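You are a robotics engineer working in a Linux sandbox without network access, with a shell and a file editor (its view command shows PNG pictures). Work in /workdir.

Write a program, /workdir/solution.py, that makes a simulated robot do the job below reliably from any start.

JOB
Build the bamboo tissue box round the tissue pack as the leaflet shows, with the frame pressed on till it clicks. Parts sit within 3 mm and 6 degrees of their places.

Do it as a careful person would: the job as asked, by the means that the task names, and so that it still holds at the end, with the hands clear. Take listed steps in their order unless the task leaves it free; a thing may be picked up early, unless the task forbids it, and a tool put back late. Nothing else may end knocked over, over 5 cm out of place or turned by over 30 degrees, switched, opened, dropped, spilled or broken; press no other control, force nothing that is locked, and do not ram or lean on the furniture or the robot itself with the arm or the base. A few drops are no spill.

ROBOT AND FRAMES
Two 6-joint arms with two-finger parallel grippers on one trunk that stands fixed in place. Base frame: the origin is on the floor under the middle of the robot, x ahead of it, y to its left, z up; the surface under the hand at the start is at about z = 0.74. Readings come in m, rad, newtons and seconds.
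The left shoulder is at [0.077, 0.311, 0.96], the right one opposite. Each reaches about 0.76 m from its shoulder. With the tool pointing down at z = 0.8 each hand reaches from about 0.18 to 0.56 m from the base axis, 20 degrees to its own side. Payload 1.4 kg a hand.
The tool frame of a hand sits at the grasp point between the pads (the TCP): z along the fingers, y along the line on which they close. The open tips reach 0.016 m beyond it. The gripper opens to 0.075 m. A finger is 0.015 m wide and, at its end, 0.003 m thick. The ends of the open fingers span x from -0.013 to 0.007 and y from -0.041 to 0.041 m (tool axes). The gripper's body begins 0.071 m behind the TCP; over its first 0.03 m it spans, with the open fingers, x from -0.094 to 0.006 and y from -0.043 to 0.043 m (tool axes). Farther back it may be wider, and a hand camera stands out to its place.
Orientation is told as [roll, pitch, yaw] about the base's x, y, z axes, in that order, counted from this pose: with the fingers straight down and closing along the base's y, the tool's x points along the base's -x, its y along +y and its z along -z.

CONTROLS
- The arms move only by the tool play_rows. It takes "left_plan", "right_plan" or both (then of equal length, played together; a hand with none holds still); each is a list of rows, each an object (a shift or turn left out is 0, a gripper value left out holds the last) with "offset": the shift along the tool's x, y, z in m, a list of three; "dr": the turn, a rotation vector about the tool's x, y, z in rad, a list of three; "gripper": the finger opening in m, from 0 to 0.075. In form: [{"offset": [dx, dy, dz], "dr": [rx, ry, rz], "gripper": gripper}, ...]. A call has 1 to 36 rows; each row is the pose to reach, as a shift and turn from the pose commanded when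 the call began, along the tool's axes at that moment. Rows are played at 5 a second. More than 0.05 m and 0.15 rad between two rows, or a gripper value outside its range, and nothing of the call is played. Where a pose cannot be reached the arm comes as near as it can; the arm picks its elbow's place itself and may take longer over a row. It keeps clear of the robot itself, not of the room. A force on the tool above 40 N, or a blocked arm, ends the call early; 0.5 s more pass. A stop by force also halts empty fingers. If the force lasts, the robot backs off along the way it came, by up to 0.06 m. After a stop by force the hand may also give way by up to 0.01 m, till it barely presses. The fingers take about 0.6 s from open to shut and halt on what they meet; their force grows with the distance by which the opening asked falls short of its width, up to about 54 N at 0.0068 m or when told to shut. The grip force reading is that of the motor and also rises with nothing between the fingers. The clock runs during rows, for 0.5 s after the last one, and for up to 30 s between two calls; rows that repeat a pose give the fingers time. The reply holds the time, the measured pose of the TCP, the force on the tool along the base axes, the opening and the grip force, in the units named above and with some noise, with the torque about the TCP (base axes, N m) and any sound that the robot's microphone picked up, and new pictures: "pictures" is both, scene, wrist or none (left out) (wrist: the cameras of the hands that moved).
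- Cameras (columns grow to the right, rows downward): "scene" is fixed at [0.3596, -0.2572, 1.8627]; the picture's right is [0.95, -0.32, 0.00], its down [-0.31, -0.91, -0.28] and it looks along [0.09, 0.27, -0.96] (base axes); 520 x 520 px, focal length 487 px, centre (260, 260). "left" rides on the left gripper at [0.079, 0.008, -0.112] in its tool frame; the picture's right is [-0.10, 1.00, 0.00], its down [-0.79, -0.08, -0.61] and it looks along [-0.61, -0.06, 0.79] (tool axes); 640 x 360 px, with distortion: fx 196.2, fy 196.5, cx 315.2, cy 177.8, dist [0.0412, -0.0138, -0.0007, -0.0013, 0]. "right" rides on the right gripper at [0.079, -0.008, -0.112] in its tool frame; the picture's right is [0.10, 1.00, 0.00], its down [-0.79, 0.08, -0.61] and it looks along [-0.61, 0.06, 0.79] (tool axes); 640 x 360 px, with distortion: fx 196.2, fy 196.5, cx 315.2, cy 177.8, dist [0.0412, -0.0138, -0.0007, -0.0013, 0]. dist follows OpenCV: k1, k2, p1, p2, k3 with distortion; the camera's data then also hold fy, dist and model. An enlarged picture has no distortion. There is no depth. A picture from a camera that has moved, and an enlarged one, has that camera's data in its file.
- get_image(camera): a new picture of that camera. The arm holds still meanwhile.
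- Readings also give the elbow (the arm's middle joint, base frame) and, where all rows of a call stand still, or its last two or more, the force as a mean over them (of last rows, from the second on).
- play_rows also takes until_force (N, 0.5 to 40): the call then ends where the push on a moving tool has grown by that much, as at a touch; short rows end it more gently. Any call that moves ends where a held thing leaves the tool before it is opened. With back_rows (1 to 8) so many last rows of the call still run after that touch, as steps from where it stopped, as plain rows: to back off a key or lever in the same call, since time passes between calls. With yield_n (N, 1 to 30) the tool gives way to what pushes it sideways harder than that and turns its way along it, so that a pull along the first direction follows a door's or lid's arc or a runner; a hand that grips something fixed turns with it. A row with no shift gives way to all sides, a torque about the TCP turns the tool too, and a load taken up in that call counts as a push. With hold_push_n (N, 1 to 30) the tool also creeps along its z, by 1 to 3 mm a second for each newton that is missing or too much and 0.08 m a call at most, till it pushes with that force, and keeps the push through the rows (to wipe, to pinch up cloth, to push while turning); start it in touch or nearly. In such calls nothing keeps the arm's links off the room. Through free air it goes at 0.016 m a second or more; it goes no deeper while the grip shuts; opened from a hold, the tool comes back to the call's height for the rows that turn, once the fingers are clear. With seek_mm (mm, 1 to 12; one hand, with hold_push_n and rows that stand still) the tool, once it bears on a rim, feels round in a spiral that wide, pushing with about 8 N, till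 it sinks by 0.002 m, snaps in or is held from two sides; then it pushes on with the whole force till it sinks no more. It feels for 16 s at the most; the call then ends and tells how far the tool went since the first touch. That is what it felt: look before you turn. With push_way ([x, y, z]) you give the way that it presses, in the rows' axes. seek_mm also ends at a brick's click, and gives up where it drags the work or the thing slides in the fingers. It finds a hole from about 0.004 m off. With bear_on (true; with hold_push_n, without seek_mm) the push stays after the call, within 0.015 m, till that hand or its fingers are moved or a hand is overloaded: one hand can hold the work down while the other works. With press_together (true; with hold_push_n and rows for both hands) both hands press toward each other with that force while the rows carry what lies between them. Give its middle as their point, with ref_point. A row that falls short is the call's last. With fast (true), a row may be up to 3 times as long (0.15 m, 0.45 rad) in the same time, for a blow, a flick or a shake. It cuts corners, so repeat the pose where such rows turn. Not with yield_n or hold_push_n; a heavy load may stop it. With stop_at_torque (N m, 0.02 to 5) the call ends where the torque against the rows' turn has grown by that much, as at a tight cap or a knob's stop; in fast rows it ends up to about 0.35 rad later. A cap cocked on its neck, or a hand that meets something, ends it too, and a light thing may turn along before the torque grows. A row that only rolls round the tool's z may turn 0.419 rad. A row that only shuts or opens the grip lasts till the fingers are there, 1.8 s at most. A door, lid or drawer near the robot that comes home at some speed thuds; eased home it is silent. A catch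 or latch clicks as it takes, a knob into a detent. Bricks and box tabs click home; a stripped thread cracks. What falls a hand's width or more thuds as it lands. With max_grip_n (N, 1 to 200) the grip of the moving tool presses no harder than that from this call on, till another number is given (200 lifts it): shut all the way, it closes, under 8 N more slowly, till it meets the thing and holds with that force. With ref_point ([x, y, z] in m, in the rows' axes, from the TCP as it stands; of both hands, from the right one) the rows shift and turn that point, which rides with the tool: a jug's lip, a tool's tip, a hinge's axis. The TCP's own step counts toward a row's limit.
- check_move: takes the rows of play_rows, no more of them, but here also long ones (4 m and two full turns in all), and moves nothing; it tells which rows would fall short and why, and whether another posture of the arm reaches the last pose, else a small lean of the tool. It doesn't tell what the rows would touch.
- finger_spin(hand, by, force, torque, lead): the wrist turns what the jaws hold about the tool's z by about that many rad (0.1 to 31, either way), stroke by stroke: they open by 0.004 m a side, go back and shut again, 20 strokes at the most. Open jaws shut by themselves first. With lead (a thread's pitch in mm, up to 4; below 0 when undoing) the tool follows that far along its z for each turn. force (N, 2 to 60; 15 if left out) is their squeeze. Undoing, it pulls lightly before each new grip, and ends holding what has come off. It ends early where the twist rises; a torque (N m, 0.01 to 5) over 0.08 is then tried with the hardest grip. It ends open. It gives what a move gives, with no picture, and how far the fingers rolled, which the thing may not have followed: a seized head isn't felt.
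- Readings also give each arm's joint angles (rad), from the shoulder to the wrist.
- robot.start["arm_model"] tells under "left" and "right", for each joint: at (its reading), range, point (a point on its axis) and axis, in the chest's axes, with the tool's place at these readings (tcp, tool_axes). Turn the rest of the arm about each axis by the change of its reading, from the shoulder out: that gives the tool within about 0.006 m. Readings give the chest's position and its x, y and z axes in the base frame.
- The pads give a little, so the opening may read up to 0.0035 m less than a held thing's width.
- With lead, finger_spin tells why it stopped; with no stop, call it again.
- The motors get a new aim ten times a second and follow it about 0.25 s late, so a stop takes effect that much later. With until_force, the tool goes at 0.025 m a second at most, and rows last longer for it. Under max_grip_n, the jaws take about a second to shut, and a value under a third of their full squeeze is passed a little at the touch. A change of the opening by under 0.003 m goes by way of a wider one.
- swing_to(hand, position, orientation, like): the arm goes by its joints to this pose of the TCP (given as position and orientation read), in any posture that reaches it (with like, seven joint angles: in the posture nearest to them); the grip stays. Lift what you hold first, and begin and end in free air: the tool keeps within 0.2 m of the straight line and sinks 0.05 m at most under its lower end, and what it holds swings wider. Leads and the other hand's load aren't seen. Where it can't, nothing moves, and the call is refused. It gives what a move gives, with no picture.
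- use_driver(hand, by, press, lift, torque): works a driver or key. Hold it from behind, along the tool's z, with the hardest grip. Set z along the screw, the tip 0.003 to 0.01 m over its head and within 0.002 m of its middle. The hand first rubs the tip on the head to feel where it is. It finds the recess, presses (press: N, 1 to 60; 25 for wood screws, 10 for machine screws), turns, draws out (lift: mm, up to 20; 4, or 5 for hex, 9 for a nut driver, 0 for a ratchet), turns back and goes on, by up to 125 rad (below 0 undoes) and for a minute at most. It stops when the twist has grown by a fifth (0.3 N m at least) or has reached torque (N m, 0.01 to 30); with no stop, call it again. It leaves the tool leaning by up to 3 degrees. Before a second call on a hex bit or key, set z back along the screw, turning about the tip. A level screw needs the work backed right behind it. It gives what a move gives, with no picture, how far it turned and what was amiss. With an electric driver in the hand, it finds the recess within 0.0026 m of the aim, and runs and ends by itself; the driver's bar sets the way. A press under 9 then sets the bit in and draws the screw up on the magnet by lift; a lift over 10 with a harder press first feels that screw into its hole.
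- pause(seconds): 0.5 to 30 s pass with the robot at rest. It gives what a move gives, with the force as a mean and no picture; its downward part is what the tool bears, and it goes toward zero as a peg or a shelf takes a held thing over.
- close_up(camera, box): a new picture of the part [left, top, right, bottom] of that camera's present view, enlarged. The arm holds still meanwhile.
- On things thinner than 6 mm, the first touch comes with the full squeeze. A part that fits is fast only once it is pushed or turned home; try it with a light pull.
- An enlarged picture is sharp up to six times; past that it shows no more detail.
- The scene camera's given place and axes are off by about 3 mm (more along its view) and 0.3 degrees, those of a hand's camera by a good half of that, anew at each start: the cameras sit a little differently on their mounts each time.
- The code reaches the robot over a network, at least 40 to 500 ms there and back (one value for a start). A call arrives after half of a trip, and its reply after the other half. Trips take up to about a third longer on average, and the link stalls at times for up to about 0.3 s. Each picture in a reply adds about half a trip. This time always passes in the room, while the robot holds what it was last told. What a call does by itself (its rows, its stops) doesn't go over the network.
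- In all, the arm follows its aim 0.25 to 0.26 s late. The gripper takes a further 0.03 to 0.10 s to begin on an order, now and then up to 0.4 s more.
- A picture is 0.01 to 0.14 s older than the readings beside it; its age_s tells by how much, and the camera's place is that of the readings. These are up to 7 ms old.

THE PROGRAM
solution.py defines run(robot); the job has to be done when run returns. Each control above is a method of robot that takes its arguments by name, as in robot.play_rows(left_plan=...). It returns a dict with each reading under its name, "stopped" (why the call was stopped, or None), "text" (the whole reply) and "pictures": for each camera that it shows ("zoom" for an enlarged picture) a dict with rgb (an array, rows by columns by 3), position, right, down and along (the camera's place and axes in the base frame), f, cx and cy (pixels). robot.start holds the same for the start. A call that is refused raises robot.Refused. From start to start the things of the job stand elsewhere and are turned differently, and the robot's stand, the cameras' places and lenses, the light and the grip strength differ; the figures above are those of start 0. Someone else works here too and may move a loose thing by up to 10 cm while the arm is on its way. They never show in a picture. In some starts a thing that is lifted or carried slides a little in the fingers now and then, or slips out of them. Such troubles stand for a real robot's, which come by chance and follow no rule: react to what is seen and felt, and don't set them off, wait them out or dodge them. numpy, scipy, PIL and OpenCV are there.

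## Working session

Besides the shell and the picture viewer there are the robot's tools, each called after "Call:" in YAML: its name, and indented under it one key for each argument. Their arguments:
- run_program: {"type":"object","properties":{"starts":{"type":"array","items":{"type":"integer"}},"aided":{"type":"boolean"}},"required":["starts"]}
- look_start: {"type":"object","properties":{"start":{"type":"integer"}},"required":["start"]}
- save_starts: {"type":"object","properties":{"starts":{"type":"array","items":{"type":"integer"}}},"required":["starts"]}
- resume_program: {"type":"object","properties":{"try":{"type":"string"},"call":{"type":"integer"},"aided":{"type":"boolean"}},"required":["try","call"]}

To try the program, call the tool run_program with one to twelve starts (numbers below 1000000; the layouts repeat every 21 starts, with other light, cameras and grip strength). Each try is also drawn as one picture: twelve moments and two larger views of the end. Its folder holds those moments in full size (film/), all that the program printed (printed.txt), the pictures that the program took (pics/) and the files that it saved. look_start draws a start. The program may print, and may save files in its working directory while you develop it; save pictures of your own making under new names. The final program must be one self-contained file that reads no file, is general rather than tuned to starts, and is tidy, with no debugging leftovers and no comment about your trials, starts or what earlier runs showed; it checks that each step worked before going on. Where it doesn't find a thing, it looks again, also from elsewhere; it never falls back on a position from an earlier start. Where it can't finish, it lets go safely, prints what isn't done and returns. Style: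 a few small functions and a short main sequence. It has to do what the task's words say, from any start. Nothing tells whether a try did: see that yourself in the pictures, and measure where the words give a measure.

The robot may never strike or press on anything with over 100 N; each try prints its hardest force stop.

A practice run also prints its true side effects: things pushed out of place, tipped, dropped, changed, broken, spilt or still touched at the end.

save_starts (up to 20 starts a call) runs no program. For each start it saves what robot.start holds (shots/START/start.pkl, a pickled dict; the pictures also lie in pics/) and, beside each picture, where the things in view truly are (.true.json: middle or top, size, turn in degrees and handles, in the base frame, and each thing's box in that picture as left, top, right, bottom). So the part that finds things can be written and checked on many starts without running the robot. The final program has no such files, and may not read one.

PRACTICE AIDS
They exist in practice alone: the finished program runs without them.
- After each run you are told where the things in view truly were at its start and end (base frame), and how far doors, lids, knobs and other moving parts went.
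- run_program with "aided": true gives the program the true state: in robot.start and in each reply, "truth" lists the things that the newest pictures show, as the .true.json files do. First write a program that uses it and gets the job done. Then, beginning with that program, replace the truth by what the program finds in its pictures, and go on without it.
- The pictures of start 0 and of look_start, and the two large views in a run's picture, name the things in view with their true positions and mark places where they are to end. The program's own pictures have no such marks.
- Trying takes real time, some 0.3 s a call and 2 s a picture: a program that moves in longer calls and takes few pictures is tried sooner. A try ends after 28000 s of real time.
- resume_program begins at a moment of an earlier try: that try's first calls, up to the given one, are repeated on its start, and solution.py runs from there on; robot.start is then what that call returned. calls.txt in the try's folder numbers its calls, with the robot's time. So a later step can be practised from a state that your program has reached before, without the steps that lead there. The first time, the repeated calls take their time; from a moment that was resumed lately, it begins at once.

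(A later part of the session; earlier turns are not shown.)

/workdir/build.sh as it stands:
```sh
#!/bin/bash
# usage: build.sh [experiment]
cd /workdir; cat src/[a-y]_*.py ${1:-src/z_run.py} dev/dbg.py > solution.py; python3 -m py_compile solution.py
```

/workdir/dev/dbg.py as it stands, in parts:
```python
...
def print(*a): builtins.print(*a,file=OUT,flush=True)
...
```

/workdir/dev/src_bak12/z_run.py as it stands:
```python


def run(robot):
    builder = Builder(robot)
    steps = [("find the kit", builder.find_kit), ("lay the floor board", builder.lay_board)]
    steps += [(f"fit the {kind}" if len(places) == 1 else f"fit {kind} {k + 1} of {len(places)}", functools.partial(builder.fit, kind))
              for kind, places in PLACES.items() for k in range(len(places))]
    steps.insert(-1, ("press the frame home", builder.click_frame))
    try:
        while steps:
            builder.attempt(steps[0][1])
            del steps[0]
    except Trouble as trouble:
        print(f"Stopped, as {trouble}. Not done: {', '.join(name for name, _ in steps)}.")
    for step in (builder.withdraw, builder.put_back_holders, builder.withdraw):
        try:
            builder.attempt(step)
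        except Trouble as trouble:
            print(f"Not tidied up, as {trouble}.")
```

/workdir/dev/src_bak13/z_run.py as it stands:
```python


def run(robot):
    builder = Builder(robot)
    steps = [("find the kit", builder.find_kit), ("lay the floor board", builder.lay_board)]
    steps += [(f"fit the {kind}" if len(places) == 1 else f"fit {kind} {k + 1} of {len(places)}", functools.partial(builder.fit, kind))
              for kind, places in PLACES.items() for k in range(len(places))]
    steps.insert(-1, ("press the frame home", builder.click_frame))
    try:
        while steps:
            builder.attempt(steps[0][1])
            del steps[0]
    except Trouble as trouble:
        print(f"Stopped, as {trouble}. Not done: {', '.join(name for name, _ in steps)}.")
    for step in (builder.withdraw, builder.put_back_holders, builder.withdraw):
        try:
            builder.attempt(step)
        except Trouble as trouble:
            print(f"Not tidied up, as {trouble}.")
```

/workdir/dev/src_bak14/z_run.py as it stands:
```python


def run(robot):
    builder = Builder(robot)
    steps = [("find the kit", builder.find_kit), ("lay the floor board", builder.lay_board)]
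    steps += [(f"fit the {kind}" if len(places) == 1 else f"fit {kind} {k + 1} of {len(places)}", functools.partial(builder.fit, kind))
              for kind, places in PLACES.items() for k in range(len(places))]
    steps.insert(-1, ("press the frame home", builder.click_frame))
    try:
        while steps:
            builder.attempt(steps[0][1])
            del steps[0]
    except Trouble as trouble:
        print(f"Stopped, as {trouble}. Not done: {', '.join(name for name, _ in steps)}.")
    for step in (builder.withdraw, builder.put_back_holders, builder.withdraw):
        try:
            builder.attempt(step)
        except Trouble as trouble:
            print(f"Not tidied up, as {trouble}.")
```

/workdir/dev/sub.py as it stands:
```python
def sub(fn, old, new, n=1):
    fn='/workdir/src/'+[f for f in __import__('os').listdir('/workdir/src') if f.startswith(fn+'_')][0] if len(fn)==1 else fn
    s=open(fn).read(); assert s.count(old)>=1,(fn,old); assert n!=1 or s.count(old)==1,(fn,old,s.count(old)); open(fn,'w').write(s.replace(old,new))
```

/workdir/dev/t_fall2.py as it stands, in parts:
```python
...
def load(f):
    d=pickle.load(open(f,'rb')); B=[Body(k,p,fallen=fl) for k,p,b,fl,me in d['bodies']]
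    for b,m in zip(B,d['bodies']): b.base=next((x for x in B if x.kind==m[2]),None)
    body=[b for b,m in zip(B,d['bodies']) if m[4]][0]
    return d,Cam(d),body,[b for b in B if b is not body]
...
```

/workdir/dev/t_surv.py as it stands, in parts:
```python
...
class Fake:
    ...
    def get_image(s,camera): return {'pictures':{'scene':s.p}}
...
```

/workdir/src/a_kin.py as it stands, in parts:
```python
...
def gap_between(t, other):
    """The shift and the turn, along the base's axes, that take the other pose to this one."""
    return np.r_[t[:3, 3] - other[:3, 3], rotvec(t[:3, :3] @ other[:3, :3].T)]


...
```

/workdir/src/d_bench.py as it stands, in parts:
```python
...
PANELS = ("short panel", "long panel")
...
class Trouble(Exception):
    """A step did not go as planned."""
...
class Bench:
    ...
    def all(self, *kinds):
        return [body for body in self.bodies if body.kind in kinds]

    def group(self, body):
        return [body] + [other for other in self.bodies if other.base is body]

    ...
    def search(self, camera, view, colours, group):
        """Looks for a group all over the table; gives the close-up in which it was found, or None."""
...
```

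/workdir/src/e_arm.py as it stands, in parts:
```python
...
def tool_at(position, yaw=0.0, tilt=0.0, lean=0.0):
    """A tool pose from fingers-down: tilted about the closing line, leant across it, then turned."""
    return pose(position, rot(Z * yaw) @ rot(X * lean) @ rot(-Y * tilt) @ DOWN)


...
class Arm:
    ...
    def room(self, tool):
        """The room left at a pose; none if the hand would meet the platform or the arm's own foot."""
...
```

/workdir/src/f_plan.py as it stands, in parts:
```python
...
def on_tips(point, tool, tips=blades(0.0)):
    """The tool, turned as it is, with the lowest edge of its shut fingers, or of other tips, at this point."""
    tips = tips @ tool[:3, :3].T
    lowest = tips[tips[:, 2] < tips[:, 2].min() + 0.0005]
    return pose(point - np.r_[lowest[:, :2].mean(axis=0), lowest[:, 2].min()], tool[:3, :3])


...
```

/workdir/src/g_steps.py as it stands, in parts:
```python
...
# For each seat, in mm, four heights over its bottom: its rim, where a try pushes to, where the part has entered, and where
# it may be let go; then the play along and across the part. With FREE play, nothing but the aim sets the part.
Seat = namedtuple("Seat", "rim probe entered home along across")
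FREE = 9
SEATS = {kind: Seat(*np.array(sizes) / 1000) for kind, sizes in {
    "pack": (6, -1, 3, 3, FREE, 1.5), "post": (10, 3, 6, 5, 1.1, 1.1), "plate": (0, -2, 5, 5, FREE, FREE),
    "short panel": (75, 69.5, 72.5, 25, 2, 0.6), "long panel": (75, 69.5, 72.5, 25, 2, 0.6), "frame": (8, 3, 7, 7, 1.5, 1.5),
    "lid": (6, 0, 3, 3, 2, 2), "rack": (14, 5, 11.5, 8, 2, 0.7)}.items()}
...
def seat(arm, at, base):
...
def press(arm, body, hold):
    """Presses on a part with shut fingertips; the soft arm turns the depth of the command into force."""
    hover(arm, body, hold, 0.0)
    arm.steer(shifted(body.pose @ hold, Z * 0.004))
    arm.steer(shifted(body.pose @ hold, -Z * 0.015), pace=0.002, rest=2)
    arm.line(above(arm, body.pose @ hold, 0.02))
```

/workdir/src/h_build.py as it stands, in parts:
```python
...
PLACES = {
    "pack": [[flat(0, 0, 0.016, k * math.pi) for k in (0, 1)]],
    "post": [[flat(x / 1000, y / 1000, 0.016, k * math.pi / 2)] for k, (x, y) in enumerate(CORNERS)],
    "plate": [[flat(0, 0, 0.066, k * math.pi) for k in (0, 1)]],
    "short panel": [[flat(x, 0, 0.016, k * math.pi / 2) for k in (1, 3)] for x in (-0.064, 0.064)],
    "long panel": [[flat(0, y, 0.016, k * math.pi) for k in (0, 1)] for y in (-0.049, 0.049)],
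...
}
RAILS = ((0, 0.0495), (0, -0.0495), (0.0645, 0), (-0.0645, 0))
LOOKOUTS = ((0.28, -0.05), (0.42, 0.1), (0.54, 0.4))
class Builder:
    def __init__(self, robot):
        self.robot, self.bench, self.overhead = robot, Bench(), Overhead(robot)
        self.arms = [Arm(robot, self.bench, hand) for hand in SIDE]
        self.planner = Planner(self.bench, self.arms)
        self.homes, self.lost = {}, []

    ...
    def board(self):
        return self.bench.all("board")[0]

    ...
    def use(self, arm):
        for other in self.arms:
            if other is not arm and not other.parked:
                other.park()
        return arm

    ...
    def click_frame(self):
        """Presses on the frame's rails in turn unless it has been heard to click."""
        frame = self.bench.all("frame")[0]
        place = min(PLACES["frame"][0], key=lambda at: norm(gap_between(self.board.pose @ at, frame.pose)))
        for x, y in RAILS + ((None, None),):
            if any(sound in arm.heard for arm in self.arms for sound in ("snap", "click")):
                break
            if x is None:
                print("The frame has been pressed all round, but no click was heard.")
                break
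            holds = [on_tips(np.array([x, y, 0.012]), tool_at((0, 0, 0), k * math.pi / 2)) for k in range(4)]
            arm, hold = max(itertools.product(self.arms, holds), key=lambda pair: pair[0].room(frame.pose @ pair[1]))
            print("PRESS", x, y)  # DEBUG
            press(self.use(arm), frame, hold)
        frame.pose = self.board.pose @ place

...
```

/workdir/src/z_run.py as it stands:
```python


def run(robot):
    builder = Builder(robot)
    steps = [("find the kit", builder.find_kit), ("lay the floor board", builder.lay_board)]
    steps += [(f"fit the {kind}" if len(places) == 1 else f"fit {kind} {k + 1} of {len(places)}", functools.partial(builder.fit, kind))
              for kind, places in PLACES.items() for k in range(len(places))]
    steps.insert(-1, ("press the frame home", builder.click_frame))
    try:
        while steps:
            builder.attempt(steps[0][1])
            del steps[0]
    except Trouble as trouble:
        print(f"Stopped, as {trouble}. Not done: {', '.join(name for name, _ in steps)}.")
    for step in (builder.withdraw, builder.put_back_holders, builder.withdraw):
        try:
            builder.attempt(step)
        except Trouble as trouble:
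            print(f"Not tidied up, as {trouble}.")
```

Call:
resume_program:
  try: "041_start333"
  call: 343
  aided: true

```text
start 333: the program ran to its end; ended at 581 s after 5 calls; force stops 0; side effects: kit panel1 is still touched; picture: runs/044_start333/film.png
truly, at the start (base frame, m): floor board middle [0.46, 0.102, 0.751], turned 74.0 degrees; grooved post middle [0.496, 0.41, 0.794], turned -87.0 degrees; grooved post middle [0.499, 0.355, 0.794], turned 3.0 degrees; grooved post middle [0.502, 0.3, 0.794], turned 3.0 degrees; grooved post middle [0.506, 0.245, 0.794], turned 93.0 degrees; short panel middle [0.452, -0.095, 0.783], turned -90.0 degrees; short panel middle [0.494, -0.095, 0.783], turned -90.0 degrees; long panel middle [0.536, -0.095, 0.783], turned -90.0 degrees; long panel middle [0.578, -0.095, 0.783], turned -90.0 degrees; tissue pack middle [0.683, 0.307, 0.765], turned -19.0 degrees; press plate middle [0.609, 0.494, 0.745], turned 78.0 degrees; slotted lid middle [0.664, 0.147, 0.747], turned 69.0 degrees; box frame middle [0.582, -0.296, 0.746], turned 143.0 degrees; post stand middle [0.501, 0.327, 0.749], turned -87.0 degrees; panel rack middle [0.515, -0.095, 0.75], turned -90.0 degrees
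truly, at the end (base frame, m): floor board middle [0.303, 0.003, 0.751], turned 45.0 degrees; grooved post middle [0.292, -0.076, 0.792], turned -137.0 degrees; grooved post middle [0.383, 0.013, 0.793], turned -45.0 degrees; grooved post middle [0.313, 0.085, 0.793], turned 45.0 degrees; grooved post middle [0.223, -0.007, 0.792], turned 135.0 degrees; short panel middle [0.258, -0.042, 0.793], turned 135.0 degrees; short panel middle [0.347, 0.052, 0.865], turned 135.0 degrees; long panel middle [0.536, -0.095, 0.783], turned -90.0 degrees; long panel middle [0.578, -0.095, 0.783], turned -90.0 degrees; tissue pack middle [0.302, 0.003, 0.781], turned -135.0 degrees; press plate middle [0.302, 0.004, 0.811], turned 45.0 degrees; slotted lid middle [0.664, 0.147, 0.747], turned 69.0 degrees; box frame middle [0.582, -0.296, 0.746], turned 143.0 degrees; panel rack middle [0.515, -0.095, 0.75], turned -90.0 degrees; post stand middle [0.501, 0.327, 0.749], turned -86.0 degrees
{'stopped': None, 'right_position': [0.3458, 0.0587, 0.845], 'right_force': [0.2, -1.2, 11.5]}
   groov [0.292, -0.076, 0.793] -136.0 0
   groov [0.386, 0.011, 0.793] -46.0 6
   groov [0.31, 0.088, 0.793] 45.0 8
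   groov [0.223, -0.007, 0.792] 135.0 0
   short [0.258, -0.042, 0.793] 135.0 0
   short [0.347, 0.051, 0.801] 135.0 1
{'stopped': None, 'right_position': [0.3461, 0.0591, 0.8677], 'right_force': [-4.0, -3.2, -1.5]}
   groov [0.292, -0.076, 0.792] -137.0 0
   groov [0.384, 0.012, 0.793] -45.0 3
   groov [0.313, 0.086, 0.793] 45.0 3
   groov [0.223, -0.007, 0.792] 135.0 0
   short [0.258, -0.042, 0.793] 135.0 0
   short [0.348, 0.051, 0.822] 135.0 0
{'stopped': None, 'right_position': [0.3459, 0.0589, 0.9114], 'right_force': [0.2, 1.3, -2.0]}
   groov [0.292, -0.076, 0.792] -137.0 0
   groov [0.383, 0.013, 0.793] -45.0 0
   groov [0.313, 0.085, 0.793] 45.0 2
   groov [0.223, -0.007, 0.792] 135.0 0
   short [0.258, -0.042, 0.793] 135.0 0
   short [0.347, 0.052, 0.865] 135.0 0
```

```bash
cd /workdir && cp dev/solution_041.py solution.py; grep -n "down\|tried\|SEATED\|=====" runs/030_start112/out.txt | sed -n '/long/,$p' | head -40 | cut -c1-200; grep -B3 "down -2 top 13.0\|down -2 top 10.5" runs/030_start112/out.txt | cut -c1-420
```

```text
374:===== long
397:   tried [-0.4  0.1  0.2] grip [ 0.4  0.1 -1.1  0.1 -0.3  0.1]
399:   down 70 top 69.7 off [0. 0. 0.] [-0.4 -0.7 69.6  0.2  0.1  0.2] [-1.  -2.   0.5]
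401:   down -2 top -1.5 off [0. 0. 0.] [-0.3 -0.6 -1.6  0.2  0.1  0.1] [-0.3 -1.1  1.8]
405:SEATED long True [ 0.3  0.6 -0.1  0.1  0.1  0.2]
406:===== long
427:   tried [-0.3  0.1 -0. ] grip [ 1.  -0.1 -0.1  0.1  0.1  0.1]
429:   down 5 top 11.2 off [0. 0. 0.] [ 1.7 -0.2 10.2  0.2 -0.9  0.1] [-0.8  3.8 11.6]
431:   down -2 top 10.5 off [0. 0. 0.] [ 5.4  0.2  8.1  0.  -2.4  0.2] [-4.3  6.1 18.6]
435:   tried [ 1.8 -0.8 -0. ] grip [ 1.  -0.1 -0.1  0.1  0.1  0.1]
437:   down 5 top 7.4 off [ 0.4 -0.5  0. ] [ 0.3 -0.3  7.2 -0.3  0.2  0. ] [-0.5  0.   3.3]
439:   down -2 top 2.5 off [ 0.4 -0.5  0. ] [ 2.2 -0.7  2.2 -0.2 -0.3 -0.1] [0.6 0.  5.9]
443:SEATED long True [ 0.8 -0.6  0.2  0.2  0.4  0. ]
464:   tried [-0.5 -0.  -0. ] grip [ 1.   0.3 -0.7  0.2  0.3  0.5]
466:   down 70 top 70.2 off [0. 0. 0.] [-0.8 -0.2 70.  -0.1  0.1  0.1] [2.9 3.8 3.1]
468:   down -2 top 13.0 off [0. 0. 0.] [ 7.2  1.3 11.4  0.4 -1.6 -0.1] [-1.2 -2.2  2.8]
473:   tried [ 1.  -0.2 -0.1] grip [ 1.   0.3 -0.7  0.2  0.3  0.5]
475:   down 70 top 70.6 off [ 0.8 -0.4  0.1] [ 0.3  0.2 70.5 -0.2  0.1 -0. ] [-0.1  0.8  0.7]
477:   down -2 top 12.0 off [ 0.8 -0.4  0.1] [ 6.4  1.2 10.9  0.3 -1.1 -0.3] [-1.4 -2.4  1.5]
482:   tried [-0.3  0.  -0. ] grip [ 1.   0.3 -0.7  0.2  0.3  0.5]
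484:   down 70 top 70.6 off [0.3 0.5 0.2] [-0.6 -0.6 70.3 -0.2  0.3 -0. ] [1.5 1.6 0.4]
486:   down -2 top 12.0 off [0.3 0.5 0.2] [ 6.7  1.2 10.6  0.2 -1.3 -0.1] [-0.4 -1.3  0.5]
501:===== long
515:===== long
523:===== long
531:===== long
539:===== long
549:   tried [-3.4  0.1  0.5] grip [  4.3  -0.3 -35.2   2.  -16.5  -2.3]
551:   down 5 top 47.6 off [0. 0. 0.] [-11.6  -1.   40.9   1.    6.6  -0.2] [1.3 0.6 3.3]
556:   tried [-14.6   0.8  -0.5] grip [  4.3  -0.3 -35.2   2.  -16.5  -2.3]
558:   down 5 top 21.2 off [ 1.5 -0.1 -0.2] [-16.7  -3.2  16.6  -0.4   4.5  -0.5] [-2.2 -3.9 31.9]
562:   tried [-9.7  0.1 -0.2] grip [  4.3  -0.3 -35.2   2.  -16.5  -2.3]
564:   down 5 top 22.7 off [ 6.2 -0.4  0. ] [-10.7  -2.2  18.6  -0.2   4.1  -0.3] [-1.3  3.  30.7]
570:   tried [0.5 0.  1. ] grip [  4.9   0.8 -35.3   1.5 -16.1  -1.2]
572:   down 5 top 15.2 off [ 8.6 -0.5  0.1] [-0.6 -2.9 13.4 -0.6  1.7  0.8] [-1.9  2.  32.1]
576:   tried [3.7 0.1 0.1] grip [  4.9   0.8 -35.3   1.5 -16.1  -1.2]
578:   down 5 top 14.4 off [ 8.9 -0.5 -0.2] [ 2.6 -3.3 13.4 -0.7  1.   0.1] [-3.2  2.3 31.5]
582:   tried [4.8 0.2 0.1] grip [  4.9   0.8 -35.3   1.5 -16.1  -1.2]
584:   down 5 top 13.6 off [ 8.3 -0.6 -0.2] [ 3.2 -4.  13.  -0.9  0.6 -0.1] [-1.1  2.8 31. ]
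591:   tried [ 3.8 -4.1  0.6] grip [  8.6   0.3 -43.6   1.3  -7.5  -1.6]
    #391 t690.1 play_ r n3  [0.4651, -0.2719, 0.8297] F [-0.8, 3.8, 11.6] gap 0.003 53.9 
   down 5 top 11.2 off [0. 0. 0.] [ 1.7 -0.2 10.2  0.2 -0.9  0.1] [-0.8  3.8 11.6]
    #392 t691.1 play_ r n2 {'until_force': 15} [0.4664, -0.2734, 0.8282] F [-4.3, 6.1, 18.6] gap 0.003 54.2 
   down -2 top 10.5 off [0. 0. 0.] [ 5.4  0.2  8.1  0.  -2.4  0.2] [-4.3  6.1 18.6]
--
    #422 t732.7 play_ r n2  [0.2637, 0.0326, 0.9052] F [2.9, 3.8, 3.1] gap 0.0034 54.0 
   down 70 top 70.2 off [0. 0. 0.] [-0.8 -0.2 70.  -0.1  0.1  0.1] [2.9 3.8 3.1]
    #423 t737.0 play_ r n18 {'until_force': 15} [0.2667, 0.038, 0.8466] F [-1.2, -2.2, 2.8] gap 0.003 53.9 ["stopped in row 18 (right hand): the force on the tool changed by as much as was asked; the commanded pose now lies on the row's line, as far along as the tool got"]
   down -2 top 13.0 off [0. 0. 0.] [ 7.2  1.3 11.4  0.4 -1.6 -0.1] [-1.2 -2.2  2.8]
```

```bash
cd /workdir && grep -B12 -A14 "down -2 top 5.2" runs/030_start117/out.txt | cut -c1-260; cat runs/030_start117/printed.txt; tail -5 runs/030_start117/out.txt | cut -c1-200; python3 - <<'E'
import glob,re,collections
C=collections.Counter()
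for f in sorted(glob.glob('runs/0[3-4]*/out.txt')):
    if f[5:8] in ('033','035','036'): continue
    kind=None;n=0
    for l in open(f):
        m=re.search(r'===== (\w+)',l)
        if m: kind=m.group(1);n=0
        if l.startswith('   tried'): n+=1
        if 'SEATED' in l and n: C[kind,n]+=1; n=0
for k in sorted(C): print(k,C[k],end='; ')
E
grep -c "PRESS" runs/0[34]*/out.txt | grep -v ":0" | tr '\n' ' '; grep -l "no click" runs/*/out.txt runs/*/printed.txt; grep -h "SEATED frame" runs/0[34]*/out.txt | awk '{print $3}' | sort | uniq -c
```

```text
Stopped, as the long does not go in. Not done: fit long 1 of 2, fit long 2 of 2, fit the frame, press the frame home, fit the lid.
    #567 t837.1 play_ r n23  [0.4835, -0.1914, 0.8649] F [2.6, 1.1, 0.3] gap 0.0032 56.5 
   wide long 0.73 0.74 -1.3 [ 3.1  0.1  5.4 -0.2  4.  -0.1]
  look094 r tool [-0.1 -0.3 -0.2  0.4 -0.   0.1] | rack 0.92/233 [ 0.4 -0.2 -0.   0.   0.  -0.2] | long 0.73/34 [-0.1 -0.7 -0.  -0.1 -0.2  0.2]
    #570 t840.9 play_ r n6  [0.4864, -0.1915, 0.8435] F [1.1, 0.2, 0.5] gap 0.0032 57.1 
   wide long 0.76 0.78 1.7 [ 0.9 -0.7  2.6  0.3  1.7 -0.1]
  look095 r tool [-0.2  0.7 -0.  -0.3  0.  -0. ] | rack 0.96/228 [-0.  -0.3  0.   0.  -0.   0.1] | long 0.76/35 [-0.8  0.8 -0.1  0.5  0.3  0.1]
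    #573 t843.5 play_ r n1  [0.4849, -0.1925, 0.8397] F [2.6, 0.6, -0.7] gap 0.0032 57.1 
   tried [-1.  -1.4 -0.1] grip [ 1.  -0.8 -0.6  0.3  0.8 -0.1]
    #574 t844.8 play_ r n3  [0.4852, -0.1921, 0.8314] F [0.8, 0.2, 4.2] gap 0.0032 56.7 
   down 5 top 6.7 off [0. 0. 0.] [-1.5 -1.   6.6 -0.1 -0.1 -0.1] [0.8 0.2 4.2]
    #575 t845.9 play_ r n2 {'until_force': 15} [0.4842, -0.1916, 0.8297] F [1.9, -2.3, 13.7] gap 0.0032 57.4 
   down -2 top 5.2 off [0. 0. 0.] [-2.6 -2.   4.9 -0.1  0.3 -0. ] [ 1.9 -2.3 13.7]
    #576 t846.9 play_ r n1  [0.4857, -0.1915, 0.8232] F [-0.8, -0.7, 0.9] gap 0.0159 0.0 
    #577 t848.4 play_ r n4  [0.4851, -0.1892, 0.8513] F [-1.0, -1.0, -1.5] gap 0.0159 0.0 
  look096 r tool [ 0.2 -0.8 -0.2 -0.  -0.  -0.1] | rack 0.97/222 [-0.3  0.5  0.   0.  -0.   0. ] | long 0.44/58 [-2.9 -0.5  0.2 -0.2  1.3  2.3]
SEATED long False [-0. -0.  0.  0.  0.  0.]
    #580 t851.3 play_ r n3  [0.4845, -0.1878, 0.8801] F [-1.2, 0.1, -1.9] gap 0.0159 0.0 
  look097 r tool [ 0.  -0.7 -0.1 -0.  -0.  -0.1] | rack 0.95/230 [-0.2  0.4  0.   0.  -0.   0. ] | long 0.39/55 [-2.8  0.   0.3 -0.5  1.2  2.2]
SEATED long False [-0. -0.  0.  0.  0.  0.]
TROUBLE the long does not sit in its place
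    #583 t859.9 play_ r n31  [-0.0092, -0.5825, 0.9783] F [0.1, 0.7, 0.3] gap 0.0159 0.2 
still frame 0.94 [ 0.3 -1.8  0.   0.  -0.   0.1]
still lid 0.92 [ 0.3  0.3  0.   0.   0.  -0.4]
still stand 0.82 [-0.4  0.2  0.   0.  -0.  -0.5]
still rack 0.94 [-0.5  0.2  0.  -0.   0.  -0.2]
still board 0.93 [-0.4  0.7  0.   0.  -0.  -0.1]
   anywhere long 11.5 0.32 [ 512.13 -216.59  761.77] True
   anywhere long 11.2 0.3 [ 518.38 -188.85  759.25] True
   anywhere long 8.7 0.49 [268.62  31.59 803.61] True
SURVEY missing [] []
real 596 cpu 64
('frame', 1) 52; ('frame', 2) 1; ('lid', 1) 53; ('long', 1) 106; ('long', 2) 10; ('long', 3) 1; ('long', 13) 1; ('pack', 1) 61; ('pack', 2) 10; ('pack', 3) 4; ('pack', 6) 1; ('plate', 1) 50; ('plate', 2) 7; ('plate', 3) 1; ('plate', 4) 1; ('post', 1) 209; ('post', 2) 13; ('post', 3) 5; ('post', 4) 3; ('post', 5) 3; ('post', 6) 1; ('post', 7) 1; ('post', 8) 2; ('short', 1) 107; ('short', 2) 4; ('short', 4) 1; ('short', 7) 1; runs/031_start137/out.txt:1 runs/032_start148/out.txt:1 runs/040_start344/out.txt:1 runs/025_start26/out.txt
runs/025_start30/out.txt
runs/041_start333/printed.txt
     54 True
```

```bash
cd /workdir && grep -oh "heard[^'\"]*" runs/0[2-4]*/out.txt | sed 's/[0-9.]\+/N/g' | sort | uniq -c | sort -rn | head; for r in 025_start26 040_start344 032_start148 031_start137; do echo == $r; sed -n '/===== frame/,$p' runs/$r/out.txt | grep "=====\|PRESS\|heard\|SEATED\|TROUBLE\|click\|  down\|HOME" | cut -c1-250 | head -24; done
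```

```text
    152 heard: thud
     77 heard: snap
      2 heardN
      1 heard: thud, thud
== 025_start26
===== frame
    #867 t1893.7 play_ r n1  [0.5294, -0.2423, 0.8979] F [0.1, -0.8, -1.5] gap 0.025 0.1 ['heard: thud']
TROUBLE the frame slipped out
===== frame
   down 3 top 8.4 off [0. 0. 0.] [-0.2 -2.4  7.3 -0.6 -0.4 -0. ] [ 0.8  0.9 10.5]
   down 3 top 7.4 off [-0.3  0.3 -0. ] [-1.6 -0.4  6.8 -0.5 -0.1  0. ] [0.5 0.5 4.5]
   down 3 top 6.7 off [-0.6  0.1  0.1] [-0.9 -2.   6.1 -0.6 -0.  -0. ] [1.1 4.  3.3]
   down -2 top 4.1 off [-0.6  0.1  0.1] [-0.9 -3.1  3.1 -1.   0.   0.1] [1.2 2.5 7.1]
SEATED frame True [-0.6  0.6  4.9 -3.   1.1  0.1]
PRESS 0 0.0495
PRESS 0 -0.0495
PRESS 0.0645 0
PRESS -0.0645 0
The frame has been pressed all round, but no click was heard.
== 040_start344
===== frame
   down 3 top 10.2 off [0. 0. 0.] [-2.2 -1.   9.6 -0.3  0.2 -0. ] [ 3.4  2.5 15.1]
   down 3 top 3.4 off [0.1 1.  0.2] [-0.1 -0.3  3.2  0.   0.2 -0.1] [0.7 2.1 3.3]
   down -2 top 2.1 off [0.1 1.  0.2] [-0.4  0.3  1.8  0.1  0.2 -0.1] [ 2.6  4.5 12.2]
SEATED frame True [-0.1  0.7  2.2 -0.2 -0.1 -0.4]
PRESS 0 0.0495
    #632 t1151.6 play_ l n12  [0.2629, 0.0434, 0.8536] F [-3.8, -1.2, 25.3] gap 0.0 39.2 ['heard: snap']
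===== lid
   down 0 top -0.3 off [0. 0. 0.] [-0.3 -0.8 -0.4 -0.1 -0.  -0.2] [-0.9 -0.6  2.3]
   down -2 top -0.9 off [0. 0. 0.] [-0.2 -0.6 -1.  -0.  -0.1 -0.3] [-1.9 -2.6  6.3]
SEATED lid True [-0.2  0.6 -0.   0.1 -0.   0. ]
== 032_start148
===== frame
   down 3 top 5.9 off [0. 0. 0.] [-0.2 -0.   5.6 -0.  -0.2  0.1] [1. 1. 0.]
   down -2 top 0.6 off [0. 0. 0.] [ 0.4  0.1  0.1  0.  -0.4  0.1] [-2.  -1.1  0.1]
SEATED frame True [ 0.1  0.3 -0.1  0.1  0.4  0.1]
PRESS 0 0.0495
    #455 t769.6 play_ l n12  [0.2641, 0.0324, 0.8574] F [-3.9, -1.7, 25.7] gap 0.0001 39.6 ['heard: snap']
===== lid
   down 0 top 0.8 off [0. 0. 0.] [-0.2 -0.2  0.7 -0.1  0.  -0. ] [-0.3  0.1  0.9]
   down -2 top -1.0 off [0. 0. 0.] [-0.7 -0.3 -1.   0.1  0.  -0. ] [-0.6  0.4  2.8]
SEATED lid True [ 0.4 -0.5 -0.2 -0.3 -0.1  0.2]
== 031_start137
===== frame
   down 3 top 3.1 off [0. 0. 0.] [-1.1  1.2  2.7  0.3  0.   0. ] [0.6 0.4 0.7]
   down -2 top -1.8 off [0. 0. 0.] [-0.9  0.8 -2.2  0.3 -0.1  0. ] [-0.1  0.1  1.3]
SEATED frame True [-0.7 -0.4  1.5 -0.  -0.   0.2]
PRESS 0 0.0495
    #444 t768.0 play_ l n12  [0.2738, 0.0439, 0.8565] F [-5.1, -1.8, 25.5] gap 0.0 42.9 ['heard: snap']
===== lid
   down 0 top 0.7 off [0. 0. 0.] [ 0.3  0.4  0.4 -0.  -0.2 -0. ] [ 0.7 -0.7  1.1]
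   down -2 top -0.2 off [0. 0. 0.] [-0.5  0.6 -0.5  0.  -0.2 -0.1] [-1.8  4.8  3.9]
SEATED lid True [-1.3  0.5  0.2 -0.  -0.2  0.2]
```

```bash
cd /workdir && cp -r src dev/src_bak15 && python3 - <<'E'
exec(open('dev/sub.py').read())
sub('g','''"short panel": (75, 69.5, 72.5, 25, 2, 0.6), "long panel": (75, 69.5, 72.5, 25, 2, 0.6)''','''"short panel": (75, 69.5, 72.5, 3.5, 2, 0.6), "long panel": (75, 69.5, 72.5, 3.5, 2, 0.6)''')
sub('g','''# it may be let go; then the play along and across the part. With FREE play, nothing but the aim sets the part.
''','''# it may be let go; then the play along and across the part. With FREE play, nothing but the aim sets the part.
# A panel that misses a groove can spread the posts and sink nearly all the way, so it has to reach the bottom.
''')
sub('h','''        """Presses on the frame's rails in turn unless it has been heard to click."""
        frame = self.bench.all("frame")[0]
        place = min(PLACES["frame"][0], key=lambda at: norm(gap_between(self.board.pose @ at, frame.pose)))
        for x, y in RAILS + ((None, None),):
            if any(sound in arm.heard for arm in self.arms for sound in ("snap", "click")):
                break
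            if x is None:
                print("The frame has been pressed all round, but no click was heard.")
                break
            holds = [on_tips(np.array([x, y, 0.012]), tool_at((0, 0, 0), k * math.pi / 2)) for k in range(4)]
            arm, hold = max(itertools.product(self.arms, holds), key=lambda pair: pair[0].room(frame.pose @ pair[1]))
            print("PRESS", x, y)  # DEBUG
            press(self.use(arm), frame, hold)
''','''        """Presses on the frame's rails in turn till it has been heard to click."""
        frame = self.bench.all("frame")[0]
        place = min(PLACES["frame"][0], key=lambda at: norm(gap_between(self.board.pose @ at, frame.pose)))
        while not any(sound in arm.heard for arm in self.arms for sound in ("snap", "click")):
            if not self.rails:
                raise Trouble("the frame does not click")
            holds = [on_tips(np.array(self.rails[0]), tool_at((0, 0, 0), k * math.pi / 2)) for k in range(4)]
            arm, hold = max(itertools.product(self.arms, holds), key=lambda pair: pair[0].room(frame.pose @ pair[1]))
            print("PRESS", self.rails[0])  # DEBUG
            press(self.use(arm), frame, hold)
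            del self.rails[0]
''')
sub('h','RAILS = ((0, 0.0495), (0, -0.0495), (0.0645, 0), (-0.0645, 0))','RAILS = ((0, 0.0495, 0.012), (0, -0.0495, 0.012), (0.0645, 0, 0.012), (-0.0645, 0, 0.012))')
sub('h','self.homes, self.lost = {}, []','self.homes, self.lost, self.rails = {}, [], list(RAILS)')
E
cat > dev/e21.py <<'E'

_Search=Search; NP=[0]
class Search(_Search):
    def __init__(self, kind, seat):
        super().__init__(kind, seat)
        if kind in PANELS and seat.rim > 0.05 and NP[0] < 4:
            NP[0]+=1
            r=np.random.default_rng(int(time.time()*1000)%100000)
            self.aim=np.array([r.choice([-1,1])*r.uniform(0.0022,0.004), r.choice([-1,1])*r.uniform(0.001,0.0025), 0])
            print("INJECT", self.aim*1000)
_lower=lower_in
def lower_in(arm, base, place):
    _lower(arm, base, place)
    if arm.load.kind in PANELS: arm.robot.get_image(camera=arm.hand)
E
cat src/z_run.py >> dev/e21.py; ./build.sh dev/e21.py
```

```text
(no output)
```

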